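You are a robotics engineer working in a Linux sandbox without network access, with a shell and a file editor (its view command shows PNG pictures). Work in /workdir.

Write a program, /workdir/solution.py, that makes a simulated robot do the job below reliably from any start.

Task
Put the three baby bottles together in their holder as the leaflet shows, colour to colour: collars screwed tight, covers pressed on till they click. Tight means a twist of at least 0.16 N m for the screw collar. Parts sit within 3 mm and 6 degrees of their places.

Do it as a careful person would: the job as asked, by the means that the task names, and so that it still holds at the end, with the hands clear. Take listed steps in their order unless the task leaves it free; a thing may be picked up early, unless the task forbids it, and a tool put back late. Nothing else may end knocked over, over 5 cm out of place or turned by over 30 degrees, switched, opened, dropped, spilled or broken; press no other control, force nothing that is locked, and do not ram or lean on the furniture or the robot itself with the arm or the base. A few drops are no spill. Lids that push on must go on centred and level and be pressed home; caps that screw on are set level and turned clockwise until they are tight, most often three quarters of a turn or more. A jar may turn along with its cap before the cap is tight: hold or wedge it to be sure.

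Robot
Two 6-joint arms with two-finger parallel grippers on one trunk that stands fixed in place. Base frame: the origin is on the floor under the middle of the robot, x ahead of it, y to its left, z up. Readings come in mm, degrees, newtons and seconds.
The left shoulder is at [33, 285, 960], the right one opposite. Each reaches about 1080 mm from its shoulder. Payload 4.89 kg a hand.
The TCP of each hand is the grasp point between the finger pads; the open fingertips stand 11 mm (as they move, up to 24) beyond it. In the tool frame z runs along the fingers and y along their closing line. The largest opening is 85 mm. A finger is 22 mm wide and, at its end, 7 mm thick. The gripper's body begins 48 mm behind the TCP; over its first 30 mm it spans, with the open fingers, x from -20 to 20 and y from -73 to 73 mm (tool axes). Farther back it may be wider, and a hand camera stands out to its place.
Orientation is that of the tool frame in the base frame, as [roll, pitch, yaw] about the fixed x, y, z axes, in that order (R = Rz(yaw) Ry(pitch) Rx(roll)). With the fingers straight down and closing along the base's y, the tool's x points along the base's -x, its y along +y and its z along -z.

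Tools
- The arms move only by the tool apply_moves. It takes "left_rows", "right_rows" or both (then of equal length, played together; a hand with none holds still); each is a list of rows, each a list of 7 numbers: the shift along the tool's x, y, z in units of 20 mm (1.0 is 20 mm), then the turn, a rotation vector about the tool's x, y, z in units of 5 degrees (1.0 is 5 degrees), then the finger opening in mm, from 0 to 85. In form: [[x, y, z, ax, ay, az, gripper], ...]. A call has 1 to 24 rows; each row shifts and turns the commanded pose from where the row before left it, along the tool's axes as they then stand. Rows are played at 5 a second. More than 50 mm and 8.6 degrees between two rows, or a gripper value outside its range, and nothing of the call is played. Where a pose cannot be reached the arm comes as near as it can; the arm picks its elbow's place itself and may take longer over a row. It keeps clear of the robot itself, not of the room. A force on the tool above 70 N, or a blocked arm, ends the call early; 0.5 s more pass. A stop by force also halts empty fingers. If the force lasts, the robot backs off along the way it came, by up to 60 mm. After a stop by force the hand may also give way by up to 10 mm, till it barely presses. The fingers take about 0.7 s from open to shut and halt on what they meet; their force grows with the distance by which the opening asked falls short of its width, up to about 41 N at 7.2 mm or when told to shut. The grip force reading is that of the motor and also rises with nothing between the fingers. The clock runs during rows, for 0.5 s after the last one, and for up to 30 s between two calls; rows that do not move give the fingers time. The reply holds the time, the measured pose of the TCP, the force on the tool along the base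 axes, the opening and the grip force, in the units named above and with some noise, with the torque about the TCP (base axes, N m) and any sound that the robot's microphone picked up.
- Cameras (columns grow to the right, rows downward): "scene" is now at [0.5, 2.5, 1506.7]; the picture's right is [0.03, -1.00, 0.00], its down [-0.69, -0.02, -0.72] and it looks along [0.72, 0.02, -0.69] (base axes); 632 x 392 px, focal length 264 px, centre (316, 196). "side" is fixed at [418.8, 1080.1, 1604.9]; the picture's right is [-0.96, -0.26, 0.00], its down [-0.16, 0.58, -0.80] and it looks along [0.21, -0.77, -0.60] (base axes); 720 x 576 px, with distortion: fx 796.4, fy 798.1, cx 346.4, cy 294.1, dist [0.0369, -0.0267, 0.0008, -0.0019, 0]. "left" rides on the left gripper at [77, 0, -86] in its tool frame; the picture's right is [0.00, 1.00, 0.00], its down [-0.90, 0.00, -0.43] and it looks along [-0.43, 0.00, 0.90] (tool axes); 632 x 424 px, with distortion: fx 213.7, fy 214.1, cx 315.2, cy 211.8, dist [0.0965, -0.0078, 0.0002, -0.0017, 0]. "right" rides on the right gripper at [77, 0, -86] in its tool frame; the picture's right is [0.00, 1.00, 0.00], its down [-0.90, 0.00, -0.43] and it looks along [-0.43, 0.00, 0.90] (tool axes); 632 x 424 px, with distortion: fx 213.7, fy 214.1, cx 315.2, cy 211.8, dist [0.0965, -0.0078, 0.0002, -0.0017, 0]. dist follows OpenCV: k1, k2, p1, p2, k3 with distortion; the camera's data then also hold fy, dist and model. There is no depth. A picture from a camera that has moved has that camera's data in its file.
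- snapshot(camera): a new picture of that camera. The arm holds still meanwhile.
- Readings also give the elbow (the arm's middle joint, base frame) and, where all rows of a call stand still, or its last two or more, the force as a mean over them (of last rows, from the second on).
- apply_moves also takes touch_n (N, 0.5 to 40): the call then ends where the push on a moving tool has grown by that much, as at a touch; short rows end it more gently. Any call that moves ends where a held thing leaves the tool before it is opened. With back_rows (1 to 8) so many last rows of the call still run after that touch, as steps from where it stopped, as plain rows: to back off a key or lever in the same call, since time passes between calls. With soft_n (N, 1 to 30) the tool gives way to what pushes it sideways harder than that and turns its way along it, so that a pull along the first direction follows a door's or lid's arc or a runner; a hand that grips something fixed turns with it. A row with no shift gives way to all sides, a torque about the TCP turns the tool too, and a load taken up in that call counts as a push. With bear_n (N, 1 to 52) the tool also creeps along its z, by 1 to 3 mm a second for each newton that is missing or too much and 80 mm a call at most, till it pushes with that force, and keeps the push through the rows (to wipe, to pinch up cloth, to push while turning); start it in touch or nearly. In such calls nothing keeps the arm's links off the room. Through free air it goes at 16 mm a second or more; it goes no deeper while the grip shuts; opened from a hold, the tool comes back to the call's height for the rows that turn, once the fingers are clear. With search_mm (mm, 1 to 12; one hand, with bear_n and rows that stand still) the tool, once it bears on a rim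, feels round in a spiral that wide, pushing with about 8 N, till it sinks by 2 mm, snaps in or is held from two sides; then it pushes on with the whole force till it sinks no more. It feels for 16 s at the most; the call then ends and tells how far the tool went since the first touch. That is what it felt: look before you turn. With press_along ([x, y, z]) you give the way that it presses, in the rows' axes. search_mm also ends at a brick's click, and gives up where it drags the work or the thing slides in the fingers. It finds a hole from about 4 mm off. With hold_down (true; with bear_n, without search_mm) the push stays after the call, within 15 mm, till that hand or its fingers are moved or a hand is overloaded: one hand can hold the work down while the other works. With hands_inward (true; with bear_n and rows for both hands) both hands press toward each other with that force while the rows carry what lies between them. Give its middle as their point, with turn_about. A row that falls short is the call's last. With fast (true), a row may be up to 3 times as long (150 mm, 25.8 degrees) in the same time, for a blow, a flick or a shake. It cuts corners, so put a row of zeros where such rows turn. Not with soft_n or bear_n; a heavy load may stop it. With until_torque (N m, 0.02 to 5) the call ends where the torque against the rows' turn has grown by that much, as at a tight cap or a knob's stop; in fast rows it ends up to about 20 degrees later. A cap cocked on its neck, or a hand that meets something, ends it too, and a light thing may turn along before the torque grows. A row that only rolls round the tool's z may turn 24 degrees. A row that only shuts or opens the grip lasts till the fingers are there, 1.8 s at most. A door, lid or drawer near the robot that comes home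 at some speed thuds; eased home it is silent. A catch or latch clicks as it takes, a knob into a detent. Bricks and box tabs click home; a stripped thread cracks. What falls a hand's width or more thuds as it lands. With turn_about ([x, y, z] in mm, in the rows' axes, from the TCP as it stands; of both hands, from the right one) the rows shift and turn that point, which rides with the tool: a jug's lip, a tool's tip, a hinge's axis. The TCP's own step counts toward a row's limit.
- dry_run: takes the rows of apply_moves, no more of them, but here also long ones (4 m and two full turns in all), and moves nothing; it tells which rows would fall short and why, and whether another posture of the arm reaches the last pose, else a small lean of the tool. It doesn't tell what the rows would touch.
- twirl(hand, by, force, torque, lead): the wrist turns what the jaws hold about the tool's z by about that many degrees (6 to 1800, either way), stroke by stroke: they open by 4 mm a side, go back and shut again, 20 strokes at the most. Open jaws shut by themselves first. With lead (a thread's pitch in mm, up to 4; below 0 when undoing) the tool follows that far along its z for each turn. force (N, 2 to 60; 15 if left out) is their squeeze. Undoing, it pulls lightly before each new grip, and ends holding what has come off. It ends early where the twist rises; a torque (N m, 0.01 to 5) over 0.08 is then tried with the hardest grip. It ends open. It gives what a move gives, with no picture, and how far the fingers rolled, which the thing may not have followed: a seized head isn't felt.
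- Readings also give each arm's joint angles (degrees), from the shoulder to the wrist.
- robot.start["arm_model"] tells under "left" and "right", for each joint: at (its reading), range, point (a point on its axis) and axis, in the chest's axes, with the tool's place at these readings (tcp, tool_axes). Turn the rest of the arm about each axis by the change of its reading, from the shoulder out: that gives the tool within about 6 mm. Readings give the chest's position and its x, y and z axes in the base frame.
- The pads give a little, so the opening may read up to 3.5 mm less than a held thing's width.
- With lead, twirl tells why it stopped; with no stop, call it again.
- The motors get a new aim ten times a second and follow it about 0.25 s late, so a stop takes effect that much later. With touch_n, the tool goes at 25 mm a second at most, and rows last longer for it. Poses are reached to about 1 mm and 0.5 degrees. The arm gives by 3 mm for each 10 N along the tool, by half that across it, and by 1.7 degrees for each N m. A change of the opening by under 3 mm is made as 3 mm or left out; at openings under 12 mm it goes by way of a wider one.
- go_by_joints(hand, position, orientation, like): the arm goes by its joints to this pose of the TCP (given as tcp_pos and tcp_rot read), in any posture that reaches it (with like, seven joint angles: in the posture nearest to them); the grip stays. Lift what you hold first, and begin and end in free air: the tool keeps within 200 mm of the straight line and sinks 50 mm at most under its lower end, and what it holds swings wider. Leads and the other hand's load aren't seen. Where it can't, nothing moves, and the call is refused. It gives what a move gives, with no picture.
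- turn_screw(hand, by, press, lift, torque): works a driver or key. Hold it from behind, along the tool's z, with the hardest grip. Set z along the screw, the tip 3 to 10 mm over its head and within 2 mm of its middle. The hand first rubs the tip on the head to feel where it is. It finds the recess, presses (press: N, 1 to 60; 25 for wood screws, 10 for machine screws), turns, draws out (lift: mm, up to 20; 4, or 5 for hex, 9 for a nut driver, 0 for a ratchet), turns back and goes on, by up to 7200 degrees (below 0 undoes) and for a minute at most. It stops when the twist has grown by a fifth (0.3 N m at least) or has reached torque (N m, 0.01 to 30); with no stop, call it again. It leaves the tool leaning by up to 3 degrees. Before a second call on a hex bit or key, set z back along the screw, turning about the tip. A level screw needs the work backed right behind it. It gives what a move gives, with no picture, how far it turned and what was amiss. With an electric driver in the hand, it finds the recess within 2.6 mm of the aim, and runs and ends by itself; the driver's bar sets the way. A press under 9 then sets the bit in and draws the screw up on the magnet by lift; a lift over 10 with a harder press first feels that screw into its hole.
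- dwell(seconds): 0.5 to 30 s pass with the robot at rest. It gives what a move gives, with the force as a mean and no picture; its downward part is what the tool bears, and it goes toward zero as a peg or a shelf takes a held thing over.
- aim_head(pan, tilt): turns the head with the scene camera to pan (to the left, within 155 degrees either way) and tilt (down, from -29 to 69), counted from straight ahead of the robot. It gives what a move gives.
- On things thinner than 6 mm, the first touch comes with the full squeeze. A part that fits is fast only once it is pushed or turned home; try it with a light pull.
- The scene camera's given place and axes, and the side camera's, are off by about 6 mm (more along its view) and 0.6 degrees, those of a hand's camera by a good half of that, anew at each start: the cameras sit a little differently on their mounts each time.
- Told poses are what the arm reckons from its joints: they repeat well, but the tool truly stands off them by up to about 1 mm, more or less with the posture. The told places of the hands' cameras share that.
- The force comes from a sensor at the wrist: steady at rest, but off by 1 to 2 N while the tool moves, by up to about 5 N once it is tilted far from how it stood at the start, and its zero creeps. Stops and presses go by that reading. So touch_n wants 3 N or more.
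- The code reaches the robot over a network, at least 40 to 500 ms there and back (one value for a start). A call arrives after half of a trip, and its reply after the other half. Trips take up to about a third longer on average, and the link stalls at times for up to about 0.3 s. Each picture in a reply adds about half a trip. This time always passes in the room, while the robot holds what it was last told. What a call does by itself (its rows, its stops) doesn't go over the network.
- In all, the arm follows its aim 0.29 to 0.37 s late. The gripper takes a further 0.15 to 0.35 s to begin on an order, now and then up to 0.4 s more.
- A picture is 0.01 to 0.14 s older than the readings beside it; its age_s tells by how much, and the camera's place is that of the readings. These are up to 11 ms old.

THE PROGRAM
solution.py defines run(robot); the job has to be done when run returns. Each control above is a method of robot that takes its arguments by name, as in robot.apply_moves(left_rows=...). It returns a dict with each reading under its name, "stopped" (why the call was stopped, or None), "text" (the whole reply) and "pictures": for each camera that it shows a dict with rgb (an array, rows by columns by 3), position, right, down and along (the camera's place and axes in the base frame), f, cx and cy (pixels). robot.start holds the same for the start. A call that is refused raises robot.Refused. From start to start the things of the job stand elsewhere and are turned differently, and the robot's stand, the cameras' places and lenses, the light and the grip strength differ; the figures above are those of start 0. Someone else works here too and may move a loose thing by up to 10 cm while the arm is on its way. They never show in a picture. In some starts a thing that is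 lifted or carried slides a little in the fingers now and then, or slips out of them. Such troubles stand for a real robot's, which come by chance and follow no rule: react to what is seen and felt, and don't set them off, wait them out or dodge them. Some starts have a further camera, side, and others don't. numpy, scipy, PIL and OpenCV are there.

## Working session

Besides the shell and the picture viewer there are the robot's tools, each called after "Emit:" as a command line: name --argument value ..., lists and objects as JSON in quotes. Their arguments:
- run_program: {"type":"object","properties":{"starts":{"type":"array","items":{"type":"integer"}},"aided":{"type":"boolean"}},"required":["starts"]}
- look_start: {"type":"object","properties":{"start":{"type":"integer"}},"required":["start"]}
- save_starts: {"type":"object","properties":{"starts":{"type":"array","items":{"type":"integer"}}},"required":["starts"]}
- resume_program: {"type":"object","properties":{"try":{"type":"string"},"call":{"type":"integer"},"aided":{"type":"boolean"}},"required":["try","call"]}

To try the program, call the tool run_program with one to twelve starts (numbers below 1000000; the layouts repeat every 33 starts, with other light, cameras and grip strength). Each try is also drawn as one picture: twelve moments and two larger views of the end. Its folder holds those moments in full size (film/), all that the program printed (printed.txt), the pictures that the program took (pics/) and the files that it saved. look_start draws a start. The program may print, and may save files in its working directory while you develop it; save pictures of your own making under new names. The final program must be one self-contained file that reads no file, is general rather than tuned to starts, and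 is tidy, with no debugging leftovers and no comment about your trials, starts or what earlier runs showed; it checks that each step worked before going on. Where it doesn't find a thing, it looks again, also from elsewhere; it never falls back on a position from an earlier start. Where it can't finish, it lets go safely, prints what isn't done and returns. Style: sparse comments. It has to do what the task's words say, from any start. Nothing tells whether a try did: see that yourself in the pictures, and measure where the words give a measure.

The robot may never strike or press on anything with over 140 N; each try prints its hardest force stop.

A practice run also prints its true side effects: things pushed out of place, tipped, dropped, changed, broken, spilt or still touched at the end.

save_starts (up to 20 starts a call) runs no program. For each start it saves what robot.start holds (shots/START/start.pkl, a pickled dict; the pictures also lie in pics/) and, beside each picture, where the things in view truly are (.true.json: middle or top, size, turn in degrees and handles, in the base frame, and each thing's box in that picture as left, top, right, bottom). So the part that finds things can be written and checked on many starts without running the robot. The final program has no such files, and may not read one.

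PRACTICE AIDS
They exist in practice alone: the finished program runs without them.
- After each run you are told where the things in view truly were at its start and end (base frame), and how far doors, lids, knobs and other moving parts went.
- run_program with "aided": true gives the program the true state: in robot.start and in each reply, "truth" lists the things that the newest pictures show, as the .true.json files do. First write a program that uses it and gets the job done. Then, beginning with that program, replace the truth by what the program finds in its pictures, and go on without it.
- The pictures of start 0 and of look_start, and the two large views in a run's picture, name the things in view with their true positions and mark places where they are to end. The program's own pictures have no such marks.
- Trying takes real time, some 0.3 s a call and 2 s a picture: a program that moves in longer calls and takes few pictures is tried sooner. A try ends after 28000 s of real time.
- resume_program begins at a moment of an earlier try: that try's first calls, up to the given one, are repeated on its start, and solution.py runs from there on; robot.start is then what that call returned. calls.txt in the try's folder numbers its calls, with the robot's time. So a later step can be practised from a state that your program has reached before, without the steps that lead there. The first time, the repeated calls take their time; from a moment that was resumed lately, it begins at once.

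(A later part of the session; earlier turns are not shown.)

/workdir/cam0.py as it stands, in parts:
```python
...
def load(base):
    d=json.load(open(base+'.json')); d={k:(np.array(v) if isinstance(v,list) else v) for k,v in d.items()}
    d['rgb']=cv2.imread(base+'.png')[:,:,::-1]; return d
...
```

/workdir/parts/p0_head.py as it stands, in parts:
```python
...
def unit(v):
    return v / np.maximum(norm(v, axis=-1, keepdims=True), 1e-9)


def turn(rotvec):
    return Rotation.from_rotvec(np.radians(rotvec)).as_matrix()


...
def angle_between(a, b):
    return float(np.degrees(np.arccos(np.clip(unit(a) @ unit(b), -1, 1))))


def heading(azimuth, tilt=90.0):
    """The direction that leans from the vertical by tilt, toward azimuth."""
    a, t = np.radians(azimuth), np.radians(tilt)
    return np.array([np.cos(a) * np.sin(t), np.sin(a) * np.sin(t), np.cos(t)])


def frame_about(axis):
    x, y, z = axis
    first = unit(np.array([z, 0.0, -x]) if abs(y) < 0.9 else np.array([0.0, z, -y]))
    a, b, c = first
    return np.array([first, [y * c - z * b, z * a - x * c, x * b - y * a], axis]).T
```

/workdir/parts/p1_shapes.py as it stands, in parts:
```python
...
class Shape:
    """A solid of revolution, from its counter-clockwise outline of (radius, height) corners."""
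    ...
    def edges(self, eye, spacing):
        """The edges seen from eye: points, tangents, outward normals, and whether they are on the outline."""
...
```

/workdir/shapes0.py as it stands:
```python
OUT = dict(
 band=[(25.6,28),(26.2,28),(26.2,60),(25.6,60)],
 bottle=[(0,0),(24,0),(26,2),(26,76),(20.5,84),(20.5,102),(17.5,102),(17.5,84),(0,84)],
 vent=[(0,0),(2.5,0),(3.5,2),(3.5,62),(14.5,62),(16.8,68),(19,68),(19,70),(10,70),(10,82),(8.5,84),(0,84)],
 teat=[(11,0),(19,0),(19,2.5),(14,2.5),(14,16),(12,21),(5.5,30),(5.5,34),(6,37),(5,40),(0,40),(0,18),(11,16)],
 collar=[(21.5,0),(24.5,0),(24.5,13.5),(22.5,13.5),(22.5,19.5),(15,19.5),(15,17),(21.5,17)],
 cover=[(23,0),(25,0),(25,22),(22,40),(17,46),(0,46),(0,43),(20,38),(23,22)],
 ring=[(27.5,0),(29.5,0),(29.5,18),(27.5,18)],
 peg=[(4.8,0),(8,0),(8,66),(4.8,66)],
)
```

View /workdir/v/a.png

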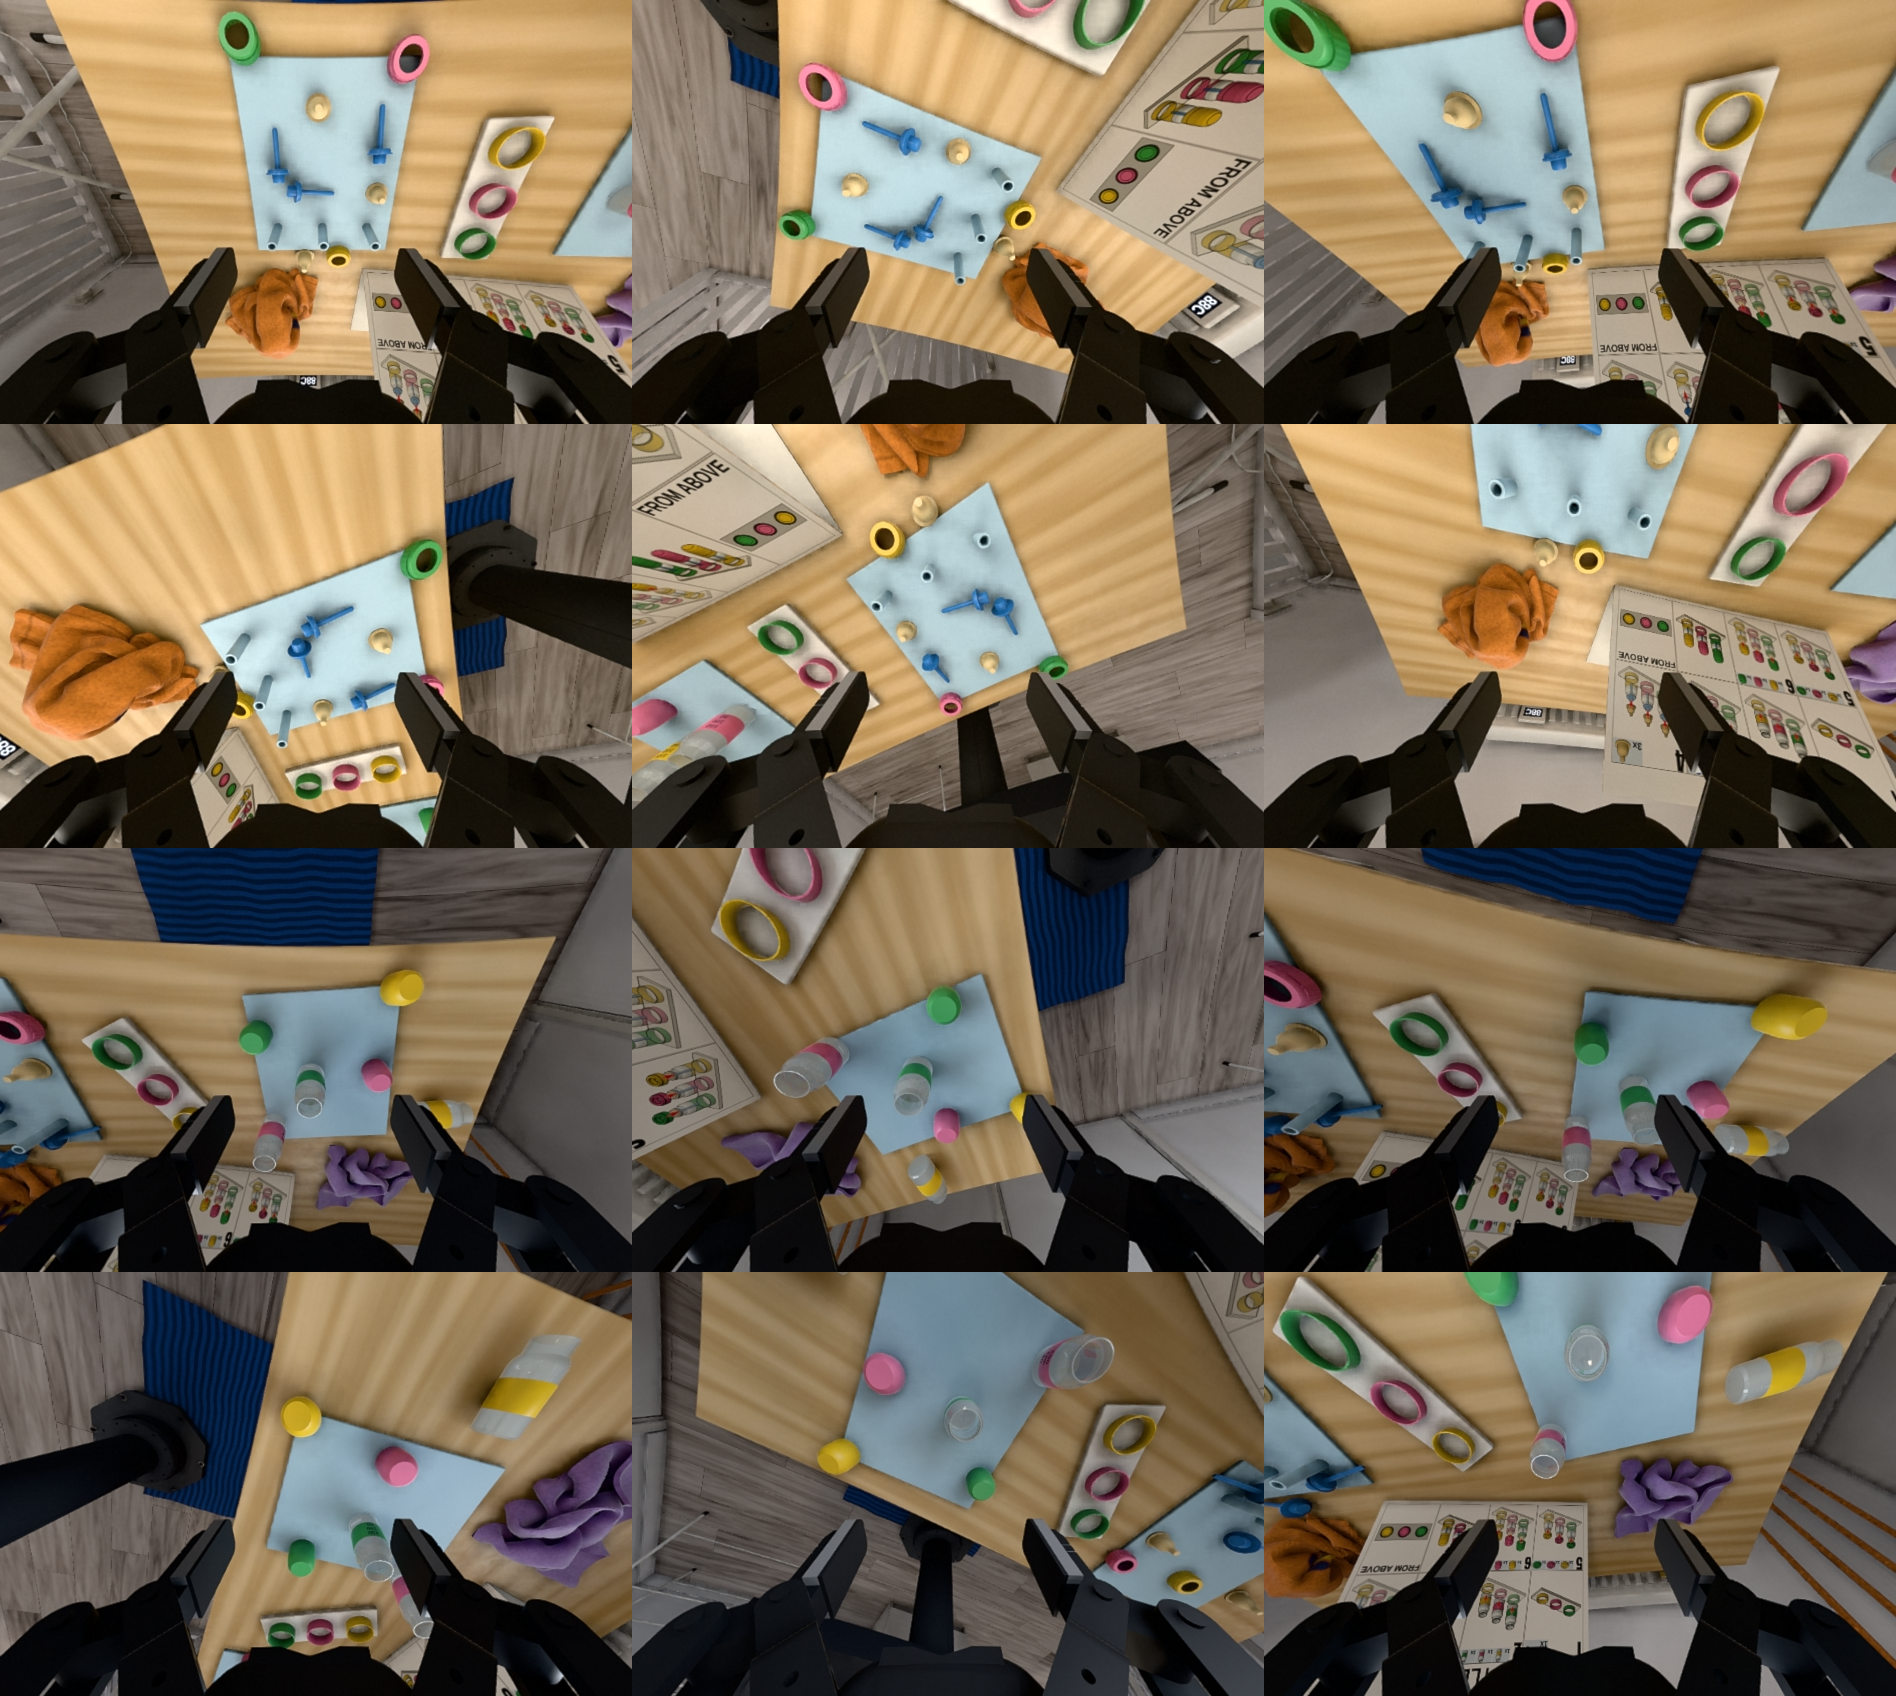

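```bash
cd /workdir && cat > parts/p2_hand.py <<'E'

# ---------------------------------------------------------------- the gripper's shape, in the tool frame

def finger_reach(width):
    """How far the fingertips stand beyond the TCP."""
    return np.sqrt(57.5 ** 2 - (width / 2 - 5.7) ** 2) - 33.0


def finger_links(width):
    """Each link of the two fingers as a (y, z) outline and half its width in x."""
    y, tip = width / 2, finger_reach(width)
    links = [([(y, tip), (y + 7, tip), (y + 12, tip - 36), (y, tip - 38)], 11),
             ([(y + 1, tip - 38), (y + 12, tip - 33), (y + 31, tip - 47), (y + 30, tip - 56), (y + 2, tip - 50)], 14),
             ([(y + 2, tip - 40), (y + 13, tip - 42), (20, -82), (7, -76)], 20),
             ([(y + 19, tip - 52), (y + 32, tip - 50), (y * 0.3 + 56, -92 + (85 - width) * 0.28), (30, -90)], 14)]
    return [(np.array(outline) * [side, 1], half) for outline, half in links for side in (1, -1)]

E
cat > parts/p3_view.py <<'E'

# ---------------------------------------------------------------- pictures

WOOD_TINT = np.array([0.18, 0.0, -0.35])


def ramp(x, low, high):
    return np.clip((x - low) / (high - low), 0, 1)


class Camera:
    """What is learnt about one camera: how it sits on its mount, and its colour cast."""

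    def __init__(self):
        self.mount = np.zeros(6)
        self.gain = np.ones(3, np.float32)


class View:
    def __init__(self, picture, camera, tool=None, width=None):
        self.camera = camera
        self.told_eye = np.array(picture['position'], float)
        self.told_axes = Rotation.from_matrix([picture['right'], picture['down'], picture['along']]).as_matrix()
        self.focal = np.array([picture['f'], picture.get('fy', picture['f'])])
        self.middle = np.array([picture['cx'], picture['cy']])
        self.dist = np.array(picture.get('dist', np.zeros(5)), float)
        self.raw = cv2.GaussianBlur(np.asarray(picture['rgb'], np.float32), (0, 0), 0.7)
        self.size = np.array(self.raw.shape[1::-1])
        self.sway = np.zeros(6)
        self.tool, self.maps = tool, {}
        self.aim()
        self.clear = np.ones(self.raw.shape[:2], np.uint8)
        if tool is not None:
            self.mask_hand(width)

    def aim(self):
        error = self.camera.mount + self.sway
        self.eye = self.told_eye + error[:3] @ self.told_axes
        self.axes = turn(error[3:]).T @ self.told_axes

    def project(self, points, slopes=False):
        c = (points - self.eye) @ self.axes.T
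        depth = np.maximum(c[:, 2:], 1e-3)
        xy = np.clip(c[:, :2] / depth, -1.9, 1.9)
        k1, k2, p1, p2, _ = self.dist
        r2 = (xy * xy).sum(1, keepdims=True)
        scale = 1 + r2 * (k1 + k2 * r2) + 2 * (xy @ [p2, p1])[:, None]
        pixel = (xy * scale + r2 * [p2, p1]) * self.focal + self.middle
        pixel[c[:, 2] < 15] = -999
        if not slopes:
            return pixel
        bend = scale[..., None] * np.eye(2) + (2 * k1 + 4 * k2 * r2)[..., None] * xy[:, :, None] * xy[:, None]
        bend *= self.focal[:, None] / depth[..., None]
        return pixel, np.concatenate([bend, -bend @ xy[..., None]], 2), c

    def mask_hand(self, width):
        place, axes = self.tool
        blocks = [[(x, y, z) for y, z in outline for x in (-half, half)] for outline, half in finger_links(width)]
        blocks.append([(x, y, -66) for x in (0, 22) for y in (-24, 24)]
                      + [(38 * np.cos(a), 42 * np.sin(a), -98) for a in np.linspace(-1.6, 1.6, 9)])
        for block in blocks:
            pixels = self.project(place + np.array(block) @ axes.T)
            cv2.fillConvexPoly(self.clear, cv2.convexHull(np.int32(pixels[pixels[:, 0] > -999])), 0)
        self.clear = cv2.erode(self.clear, np.ones((13, 13), np.uint8))

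    def inside(self, pixel, margin=1):
        return ((pixel >= margin) & (pixel < self.size - 1 - margin)).all(1)

    def at(self, image, pixel):
        p = np.clip(pixel + 0.5, 0, self.size - 1).astype(int)
        return image[p[:, 1], p[:, 0]]

    def sees(self, pixel):
        return self.inside(pixel) & (self.at(self.clear, pixel) > 0)

    def map(self, name):
        """How much each pixel looks like the named material, from 0 to 1."""
        if not self.maps:
            self.maps = materials(self.raw * self.camera.gain)
        return self.maps[name]


def materials(rgb):
    hue, saturation, value = cv2.split(cv2.cvtColor(rgb + 2, cv2.COLOR_RGB2HSV))
    lit = ramp(value, 10, 24)

    def tone(middle, spread, dull, vivid):
        return ramp(abs((hue - middle + 180) % 360 - 180), spread + 8, spread) * ramp(saturation, dull, vivid) * lit

    r, g, b = cv2.split(np.log(cv2.GaussianBlur(rgb, (0, 0), 0.8) + 2))
    warmth = r - g - 0.45 * (g - b)
    beige = tone(42, 10, 0.16, 0.24)
    yellow = tone(49, 8, 0.52, 0.66) * ramp(warmth, -0.08, -0.16)
    return dict(green=tone(128, 28, 0.18, 0.34), pink=tone(340, 16, 0.18, 0.32), yellow=yellow,
                blue=tone(212, 12, 0.42, 0.58), beige=beige * (1 - yellow),
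                rubber=beige * (1 - yellow) * ramp(warmth, 0.0, -0.03),
                mat=tone(200, 22, 0.05, 0.12) * ramp(saturation, 0.5, 0.38),
                glass=ramp(saturation, 0.2, 0.1) * lit,
                cloth=np.maximum(tone(22, 4, 0.55, 0.65), tone(280, 22, 0.15, 0.25)))

E
cat > parts/p4_fit.py <<'E'

# ---------------------------------------------------------------- fitting shapes to pictures

class Thing:
    """A part: foot is the middle of its underside, axis points from there to its top."""

    def __init__(self, kind, colour, foot, axis=UP):
        self.kind, self.colour = kind, colour
        self.foot, self.axis = np.array(foot, float), np.array(axis, float)
        self.shape = SHAPES[kind]
        self.score = 0.0
        self.slack = np.array([20.0, 20.0, 20.0, 20.0, 20.0])

    @property
    def middle(self):
        return self.foot + self.axis * self.shape.top / 2

    def layers(self):
        if self.kind == 'bottle':
            return [(SHAPES['band'], self.colour, 1.0), (self.shape, 'glass', 0.5)]
        return [(self.shape, self.colour, 1.0)]

    def hides(self, points, eye):
        frame = frame_about(self.axis)
        way = unit(points - eye)
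        size = self.shape.reach[-1] / 2
        along = way @ (self.middle - eye)
        near = (norm(eye + way * along[:, None] - self.middle, axis=1) < size) & (along < norm(points - eye, axis=1) + size)
        hidden = np.zeros(len(points), bool)
        if near.any():
            start = eye + way[near] * np.minimum(along + size, norm(points - eye, axis=1))[near, None]
            hidden[near] = self.shape.blocks((start - self.foot) @ frame, -way[near] @ frame)
        return hidden


def match_edges(view, thing, span, others=(), held=False):
    """Pairs the thing's expected edges with edges in the picture, at most span mm across them."""
    frame = frame_about(thing.axis)
    per_pixel = norm(thing.middle - view.eye) / view.focal[0]
    found = []
    for shape, material, trust in thing.layers():
        points, tangent, outward, outline = shape.edges((view.eye - thing.foot) @ frame, 3.0 * per_pixel)
        points = thing.foot + points @ frame.T
        pixel, slopes, c = view.project(points, True)
        keep = view.inside(pixel, 3) if held else view.sees(pixel)
        if shape is not thing.shape:
            keep &= (outward[:, :2] * ((view.eye - points) @ frame)[:, :2]).sum(1) > -1
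            keep &= (unit((points - thing.foot) @ frame * [1, 1, 0]) * (unit(view.eye - points) @ frame)).sum(1) > -0.02
        for other in others:
            if keep.any():
                keep[keep] = ~other.hides(points[keep], view.eye)
        if keep.sum() < 4:
            continue
        points, pixel, slopes, c, outline = points[keep], pixel[keep], slopes[keep], c[keep], outline[keep]
        to_camera = (view.axes @ frame).T
        tangent, outward = tangent[keep] @ to_camera, outward[keep] @ to_camera
        run = unit(np.einsum('nij,nj->ni', slopes, tangent))
        across = run[:, ::-1] * [1, -1]
        slope = np.einsum('ni,nij->nj', across, slopes)
        side = np.where((slope * outward).sum(1) < 0, -1, 1)[:, None]
        across, slope = across * side, slope * side

        reach = float(np.clip(span / per_pixel, 1.5, 14))
        offsets = np.arange(-np.ceil(reach) - 2, np.ceil(reach) + 2.1, 0.5)
        lines = np.float32(pixel[:, None] + across[:, None] * offsets[:, None])
        aside = np.float32(run[:, None] * 0.8)
        colour = sum(cv2.remap(view.raw, lines + k * aside, None, cv2.INTER_LINEAR, borderMode=cv2.BORDER_REPLICATE) for k in (-1, 1))
        like = cv2.remap(view.map(material), lines, None, cv2.INTER_LINEAR, borderMode=cv2.BORDER_REPLICATE)
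        change = norm(colour[:, 2:] - colour[:, :-2], axis=2)
        level = norm(colour, axis=2).mean(1, keepdims=True) + 60
        here, before, after = change[:, 3:-3], change[:, 2:-4], change[:, 4:-2]
        inner, outer, offsets = np.maximum(like[:, :-8], like[:, 1:-7]), like[:, 8:], offsets[4:-4]
        strength = ramp(here / level, 0.008, 0.05) * ((here >= before) & (here > after)) * (0.1 + 0.9 * inner)
        if material in COLOURS + ('blue',):
            strength *= np.where(outline[:, None], 1 - 0.7 * outer, 0.5)
        best = np.argmax(strength * (1 + np.sqrt(here / level) * 3) * np.exp(-0.5 * (offsets / reach) ** 2), 1)
        n = np.arange(len(best))
        a, b, d = before[n, best], here[n, best], after[n, best]
        offset = offsets[best] + np.clip(0.25 * (d - a) / np.maximum(2 * b - a - d, 1e-6), -0.25, 0.25)
        found.append((points, c, slope, offset, strength[n, best] * trust, np.where(outline, 1.0, 0.5) * trust))
        if DEV is not None: DEV.append((view, thing, shape, pixel, across, slope, offset, strength[n, best] * trust, shape.dev[0][keep], shape.dev[1][keep], points, outline))  # DEV
    return [np.concatenate(column) for column in zip(*found)]


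DEV = None  # DEV


def shift_rows(match, view, thing):
    """How the matched edges move in the picture as the thing shifts (x, y, z) and leans (two ways)."""
    slope = match[2] @ view.axes
    lean = np.cross(match[0] - thing.middle, slope) @ frame_about(thing.axis)[:, :2]
    return np.hstack([slope, np.radians(lean)])


def move_by(thing, change):
    middle = thing.middle + change[:3]
    thing.axis = turn(frame_about(thing.axis)[:, :2] @ change[3:5]) @ thing.axis
    thing.foot = middle - thing.axis * thing.shape.top / 2


def edge_weights(match, left, scale):
    return match[4] / (1 + (left / scale) ** 2) ** 2


def fit(thing, views, spans, slack, others=(), held=False):
    """Moves the thing onto its edges in the views. slack: how far it may plausibly shift and lean."""
    total = np.zeros(5)
    stiffness = np.diag(1 / np.square(slack)) if np.ndim(slack) == 1 else slack
    for span in spans:
        matches = [(view, match_edges(view, thing, span, others, held)) for view in views]
        matches = [(view, m) for view, m in matches if m]
        if not matches:
            thing.score = thing.support = 0.0
            return thing
        rows = np.vstack([shift_rows(m, view, thing) for view, m in matches])
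        match = [np.concatenate(column) for column in zip(*[m for _, m in matches])]
        change = np.zeros(5)
        coarse = span * norm(match[2], axis=1)
        for scale in (np.maximum(coarse, 1.5), np.maximum(coarse / 2, 1.2), np.maximum(coarse / 4, 1.0)):
            weight = edge_weights(match, match[3] - rows @ change, scale) * 0.5
            information = rows.T * weight @ rows + stiffness
            change = np.linalg.solve(information, rows.T @ (weight * match[3]) - stiffness @ total)
        move_by(thing, change)
        total += change
    thing.support = edge_weights(match, match[3] - rows @ change, 1.5).sum()
    thing.score = thing.support / match[5].sum()
    thing.doubt = np.sqrt(np.diag(np.linalg.inv(information)))
    return thing


def adjust(things, slacks, views, spans):
    """Fits the things, the cameras' mounts and each view's small sway together."""
    cameras = list({id(v.camera): v.camera for v in views}.values())
    first_camera = 5 * len(things)
    first_view = first_camera + 6 * len(cameras)
    stiffness = np.concatenate(list(slacks) + [[4, 4, 4, 0.5, 0.5, 0.5]] * len(cameras)
                               + [[0.3, 0.3, 0.3, 0.06, 0.06, 0.06]] * len(views)) ** -2.0
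    total = np.concatenate([np.zeros(first_camera)] + [c.mount for c in cameras] + [v.sway for v in views])
    for span in spans:
        blocks = []
        for k, view in enumerate(views):
            at_camera = first_camera + 6 * cameras.index(view.camera)
            for n, thing in enumerate(things):
                match = view.inside(view.project(thing.middle[None]))[0] and match_edges(view, thing, span)
                if match:
                    own = -np.hstack([match[2], np.radians(np.cross(match[1], match[2]))])
                    columns = np.r_[5 * n:5 * n + 5, at_camera:at_camera + 6, first_view + 6 * k:first_view + 6 * k + 6]
                    blocks.append((columns, np.hstack([shift_rows(match, view, thing), own, own]), match))
        change = np.zeros(len(total))
        for narrow in (1, 2, 4):
            information, pull = np.diag(stiffness), -stiffness * total
            for columns, rows, match in blocks:
                scale = np.maximum(span * norm(match[2], axis=1) / narrow, 1.0)
                weight = edge_weights(match, match[3] - rows @ change[columns], scale) * 0.5
                information[np.ix_(columns, columns)] += rows.T * weight @ rows
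                pull[columns] += rows.T @ (weight * match[3])
            change = np.linalg.solve(information, pull)
        total += change
        for n, thing in enumerate(things):
            move_by(thing, change[5 * n:5 * n + 5])
        for k, camera in enumerate(cameras):
            camera.mount = total[first_camera + 6 * k:first_camera + 6 * k + 6].copy()
        for k, view in enumerate(views):
            view.sway = total[first_view + 6 * k:first_view + 6 * k + 6].copy()
            view.aim()

E
cat > dev.py <<'E'
import glob,pickle,sys,time,os
_src=''.join(open(f).read() for f in sorted(glob.glob('/workdir/parts/p*.py')))
open('/tmp/all.py','w').write(_src)
exec(compile(_src,'/tmp/all.py','exec'))
np.set_printoptions(precision=2, suppress=True, linewidth=200)
def rpy(r): return Rotation.from_euler('xyz', r, degrees=True).as_matrix()
def load_views(path,cams=None,sel=None):
    L=pickle.load(open(path,'rb')); cams=cams or {h:Camera() for h in HANDS}; V=[]
    for i,p in enumerate(L):
        if sel is not None and i not in sel: continue
        v=View(p,cams[p['hand']],(np.array(p['tcp']),rpy(p['rot'])),p['width']); v.hand=p['hand']; v.pic=p; v.i=i; V.append(v)
    return V,cams
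def draw(view,things,scale=3,box=None,held=False,span=2):
    global DEV
    DEV=[]
    for t in things: match_edges(view,t,span,held=held)
    D=DEV; DEV=None
    im=np.ascontiguousarray(view.pic['rgb'][:,:,::-1])
    if box is None: box=(0,0,im.shape[1],im.shape[0])
    x0,y0,x1,y1=box
    M=np.array([[scale,0,(-x0+.5)*scale-.5],[0,scale,(-y0+.5)*scale-.5]],float)
    im=cv2.warpAffine(im,M,(int((x1-x0)*scale),int((y1-y0)*scale)),flags=cv2.INTER_CUBIC)
    for d in D:
        for p,a,o,s in zip(d[3],d[4],d[6],d[7]):
            q=M@[*p,1]; q2=M@[*(p+a*o),1]
            if s>.2: cv2.line(im,tuple(np.int32(q*16)),tuple(np.int32(q2*16)),(0,255,255),1,cv2.LINE_AA,4)
            cv2.circle(im,tuple(np.int32(q*16)),16,(0,0,255) if s>.2 else (255,0,0),-1,cv2.LINE_AA,4)
    return im
def crop(view,t,px=300,held=False,pad=1.15,things=None):
    c=view.project(t.middle[None])[0]; r=t.shape.reach[-1]/2*view.focal[0]/max(20,((t.middle-view.eye)@view.axes[2]))*pad
    im=draw(view,things or [t],px/(2*r),(c[0]-r,c[1]-r,c[0]+r,c[1]+r),held)
    return cv2.resize(im,(px,px))
def sheet(ims,cols,name='/workdir/v/a.png'):
    ims=list(ims)
    while len(ims)%cols: ims.append(np.zeros_like(ims[0]))
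    cv2.imwrite(name,np.vstack([np.hstack(ims[i:i+cols]) for i in range(0,len(ims),cols)]))
E
cat > cal1.py <<'E'
import dev; from dev import *
from shapes0 import OUT
dev.SHAPES={k:Shape(v) for k,v in OUT.items()}
V,cams=load_views('runs/012_start0/log.pkl',sel=range(28))
ims=[]
for v in (V[0],V[19]):
    im=v.pic['rgb'][:,:,::-1].copy(); im[v.clear==0]=im[v.clear==0]//2+np.uint8([0,0,100]); ims.append(im)
V2,_=load_views('runs/012_start0/log.pkl',sel=[29,31,33,34])
for v in V2:
    im=v.pic['rgb'][:,:,::-1].copy(); im[v.clear==0]=im[v.clear==0]//2+np.uint8([0,0,100]); ims.append(im)
sheet(ims,3)
E
python cal1.py
```

```text
(no output)
```

View /workdir/v/a.png

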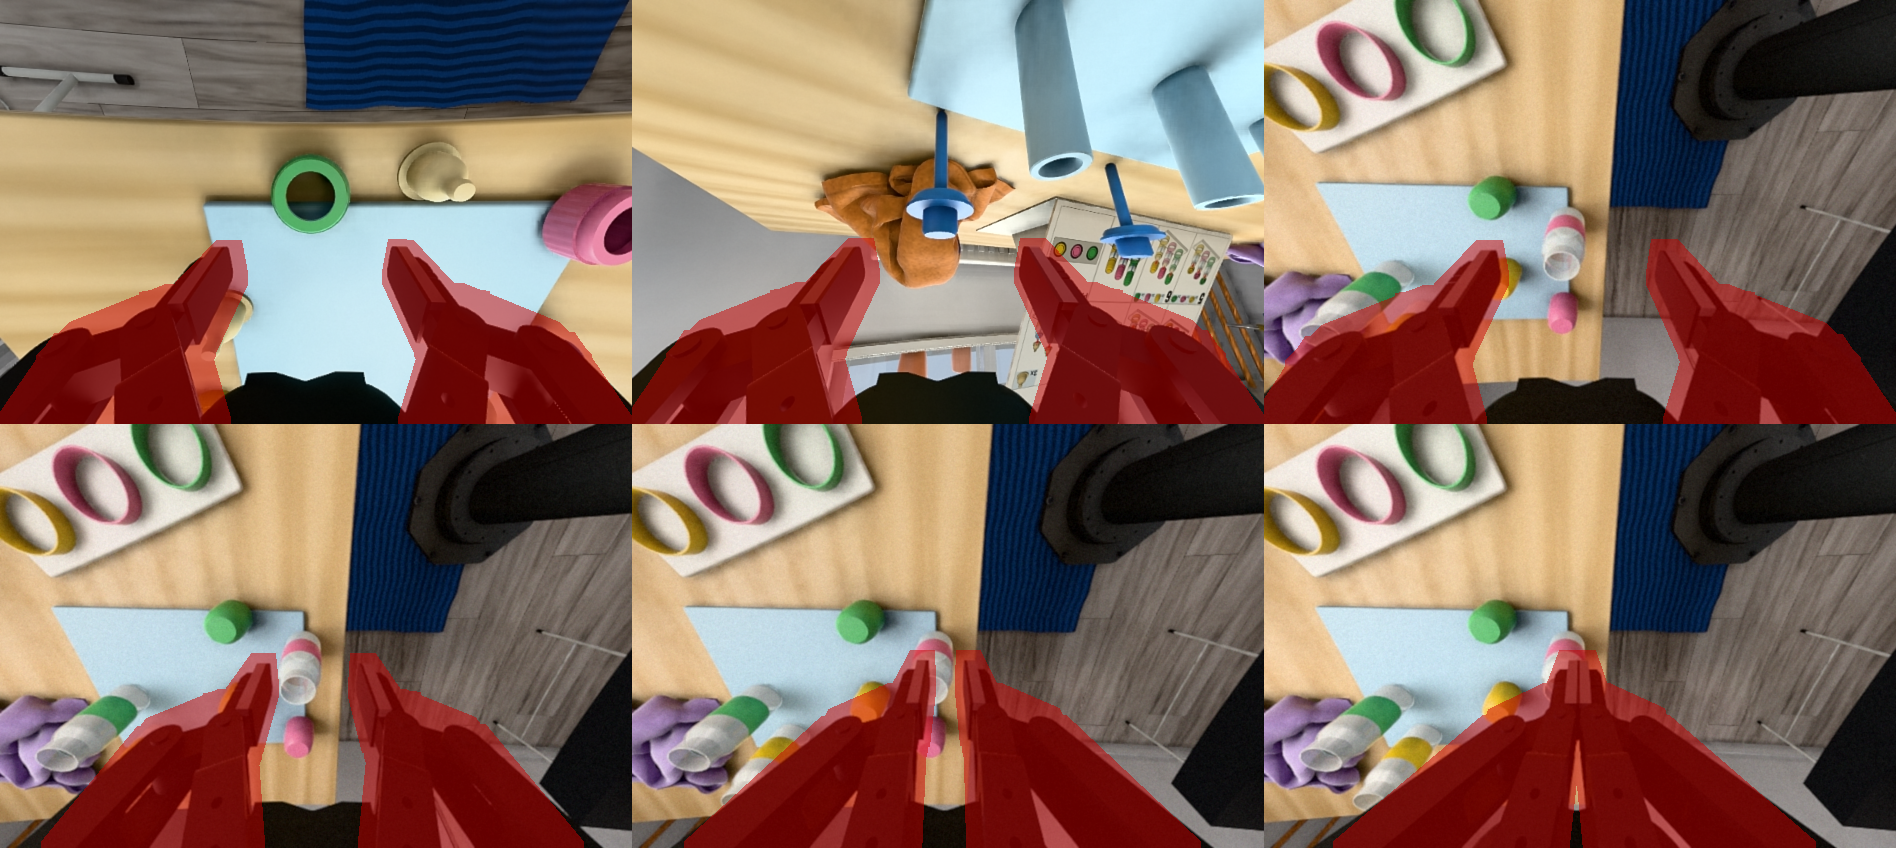

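```bash
cd /workdir && python - <<'E'
s=open('parts/p3_view.py').read()
a=s.index("        blocks = [[(x, y, z)"); b=s.index("        self.clear = cv2.erode")
s=s[:a]+"""        for outline, half in finger_links(width):
            pixels = self.project(place + np.array([(x, y, z) for y, z in outline for x in (-half, half)]) @ axes.T)
            cv2.fillConvexPoly(self.clear, cv2.convexHull(np.int32(pixels[pixels[:, 0] > -999])), 0)
        self.clear[int(self.project((place + axes @ [-20, 0, -64])[None])[0, 1]):] = 0
"""+s[b:]
open('parts/p3_view.py','w').write(s)
E
cat >> dev.py <<'E'
KIND={'feeding bottle':'bottle','vent tube':'vent','rubber teat':'teat','screw collar':'collar','teat cover':'cover'}
def truth_things(T):
    out=[];n={}
    for t in T:
        c=np.array(t['centre'])
        if t['name']=='bottle holder':
            for k,col in enumerate(COLOURS):
                p=c+heading(t['yaw'])*84*(k-1); o=Thing('ring',col,[p[0],p[1],752]); o.tilt=0; o.true=o.middle; out.append(o)
        elif t['name'] in KIND:
            k=KIND[t['name']]; i=n.get(k,0); n[k]=i+1
            o=Thing(k,{'vent':'blue','teat':'beige'}.get(k,COLOURS[i%3]),c-UP*SHAPES[k].top/2); o.tilt=t['tilt']; o.true=c; out.append(o)
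    return out
def from_truth(o,V):
    best=None
    for az in (range(0,360,45 if o.tilt<40 else 20) if o.tilt>2 else [0]):
        ax=heading(az,o.tilt); t=Thing(o.kind,o.colour,o.true-ax*o.shape.top/2,ax)
        vs=sorted([v for v in V if v.sees(v.project(t.middle[None]))[0]],key=lambda v:norm(v.eye-t.middle))[:5]
        fit(t,vs,(6,4,2),np.array([4,4,4,10,10.]) if o.tilt>2 else np.array([4,4,4,.1,.1]))
        if best is None or t.score>best.score: best=t
    best.true=o.true; best.tilt=o.tilt
    return best
E
cat > cal1.py <<'E'
import dev; from dev import *
from shapes0 import OUT
dev.SHAPES={k:Shape(v) for k,v in OUT.items()}
V,cams=load_views('runs/012_start0/log.pkl',sel=range(28))
t0=time.time()
T=[from_truth(o,V) for o in truth_things(V[0].pic['truth'])]
print(time.time()-t0)
for t in T: print(t.kind,t.colour,t.true,t.middle-t.true,t.tilt,'%.1f %.2f'%(angle_between(t.axis,UP),t.score))
sl=[[5,5,5,10,10] if t.tilt>2 else [5,5,5,.05,.05] for t in T]
adjust(T,sl,V,(4,3,2,1.5,1.5))
print(time.time()-t0, cams['right'].mount)
for t in T: print(t.kind,t.colour,t.true,t.middle-t.true,t.tilt,'%.1f'%angle_between(t.axis,UP))
print(np.std([v.sway for v in V],0))
pickle.dump(([(t.kind,t.colour,t.foot,t.axis,t.tilt,t.true) for t in T],cams['right'].mount,[v.sway for v in V]),open('cal1.pkl','wb'))
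ims=[crop(V[i],T[k]) for i,k in ((15,12),(0,12),(16,12),(16,8),(15,8),(3,8),(19,7),(19,10),(12,4),(24,13),(21,0),(22,0),(26,6),(25,6),(27,6),(18,11),(9,11),(27,13))]
sheet(ims,6)
E
python cal1.py
```

```text
2.37737774848938
ring green [734.68  31.18 761.  ] [-0.03 -2.48 -2.05] 0 0.0 0.33
ring pink [812.  64. 761.] [-2.51 -3.05  0.4 ] 0 0.0 0.39
ring yellow [889.32  96.82 761.  ] [ 0.51 -1.71 -0.72] 0 0.0 0.46
bottle green [889. 336. 799.] [ 3.83 -3.8  -1.41] 0 0.0 0.48
vent blue [ 739. -157.  756.] [-0.54 -1.93 -0.96] 84 90.3 0.26
teat beige [ 811. -168.  768.] [-0.47 -0.65 -0.01] 0 0.0 0.29
bottle pink [619. 246. 799.] [ 1.13 -3.31 -0.87] 0 0.0 0.46
vent blue [ 942. -209.  782.] [ 0.79  0.21 -1.61] 0 0.0 0.27
teat beige [ 585. -248.  760.] [ 0.12 -0.43 -0.18] 0 0.0 0.29
bottle yellow [867. 418. 799.] [ 3.74 -3.88 -1.13] 0 0.0 0.65
vent blue [ 935. -375.  782.] [-3.78 -4.47 -0.04] 0 0.0 0.46
teat beige [ 700. -395.  768.] [ 2.27 -1.97 -2.35] 0 0.0 0.49
collar green [ 595. -326.  755.] [ 2.1  -2.57 -2.58] 14 15.1 0.28
cover green [713. 200. 771.] [ 1.47 -4.62  0.02] 0 0.0 0.55
collar pink [ 616. -148.  756.] [-1.51 -2.34 -1.87] 16 12.6 0.30
cover pink [628. 410. 771.] [ 2.56  0.51 -2.95] 0 0.0 0.61
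collar yellow [ 855. -432.  750.] [ 0.94 -0.16 -2.63] 0 0.0 0.22
cover yellow [720. 335. 771.] [ 2.98 -2.17 -1.8 ] 0 0.0 0.36
3.6853525638580322 [ 2.57  1.73  2.15 -0.12  0.09 -0.03]
ring green [734.68  31.18 761.  ] [-1.88 -0.68  0.04] 0 0.0
ring pink [812.  64. 761.] [ 0.58 -0.2   0.17] 0 0.0
ring yellow [889.32  96.82 761.  ] [ 3.36  1.16 -0.52] 0 0.0
bottle green [889. 336. 799.] [ 1.87 -0.55  0.26] 0 0.0
vent blue [ 739. -157.  756.] [-0.36 -0.37  0.11] 84 83.9
teat beige [ 811. -168.  768.] [-0.68 -0.57  2.09] 0 0.0
bottle pink [619. 246. 799.] [-0.26  0.14  0.41] 0 0.0
vent blue [ 942. -209.  782.] [ 0.05 -0.91  0.35] 0 0.0
teat beige [ 585. -248.  760.] [-0.14 -0.07  1.61] 0 0.0
bottle yellow [867. 418. 799.] [ 1.57 -0.69  0.43] 0 0.0
vent blue [ 935. -375.  782.] [-1.63 -1.17  1.06] 0 0.0
teat beige [ 700. -395.  768.] [-0.3  -0.77  0.55] 0 0.0
collar green [ 595. -326.  755.] [-0.28 -0.03  0.68] 14 13.9
cover green [713. 200. 771.] [ 0.39 -0.4   0.5 ] 0 0.0
collar pink [ 616. -148.  756.] [-0.49 -0.36  0.18] 16 16.3
cover pink [628. 410. 771.] [ 0.75  1.36 -0.27] 0 0.0
collar yellow [ 855. -432.  750.] [-0.56  0.88 -2.93] 0 0.0
cover yellow [720. 335. 771.] [ 1.14  0.69 -0.18] 0 0.0
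[0.25 0.21 0.25 0.03 0.05 0.03]
```

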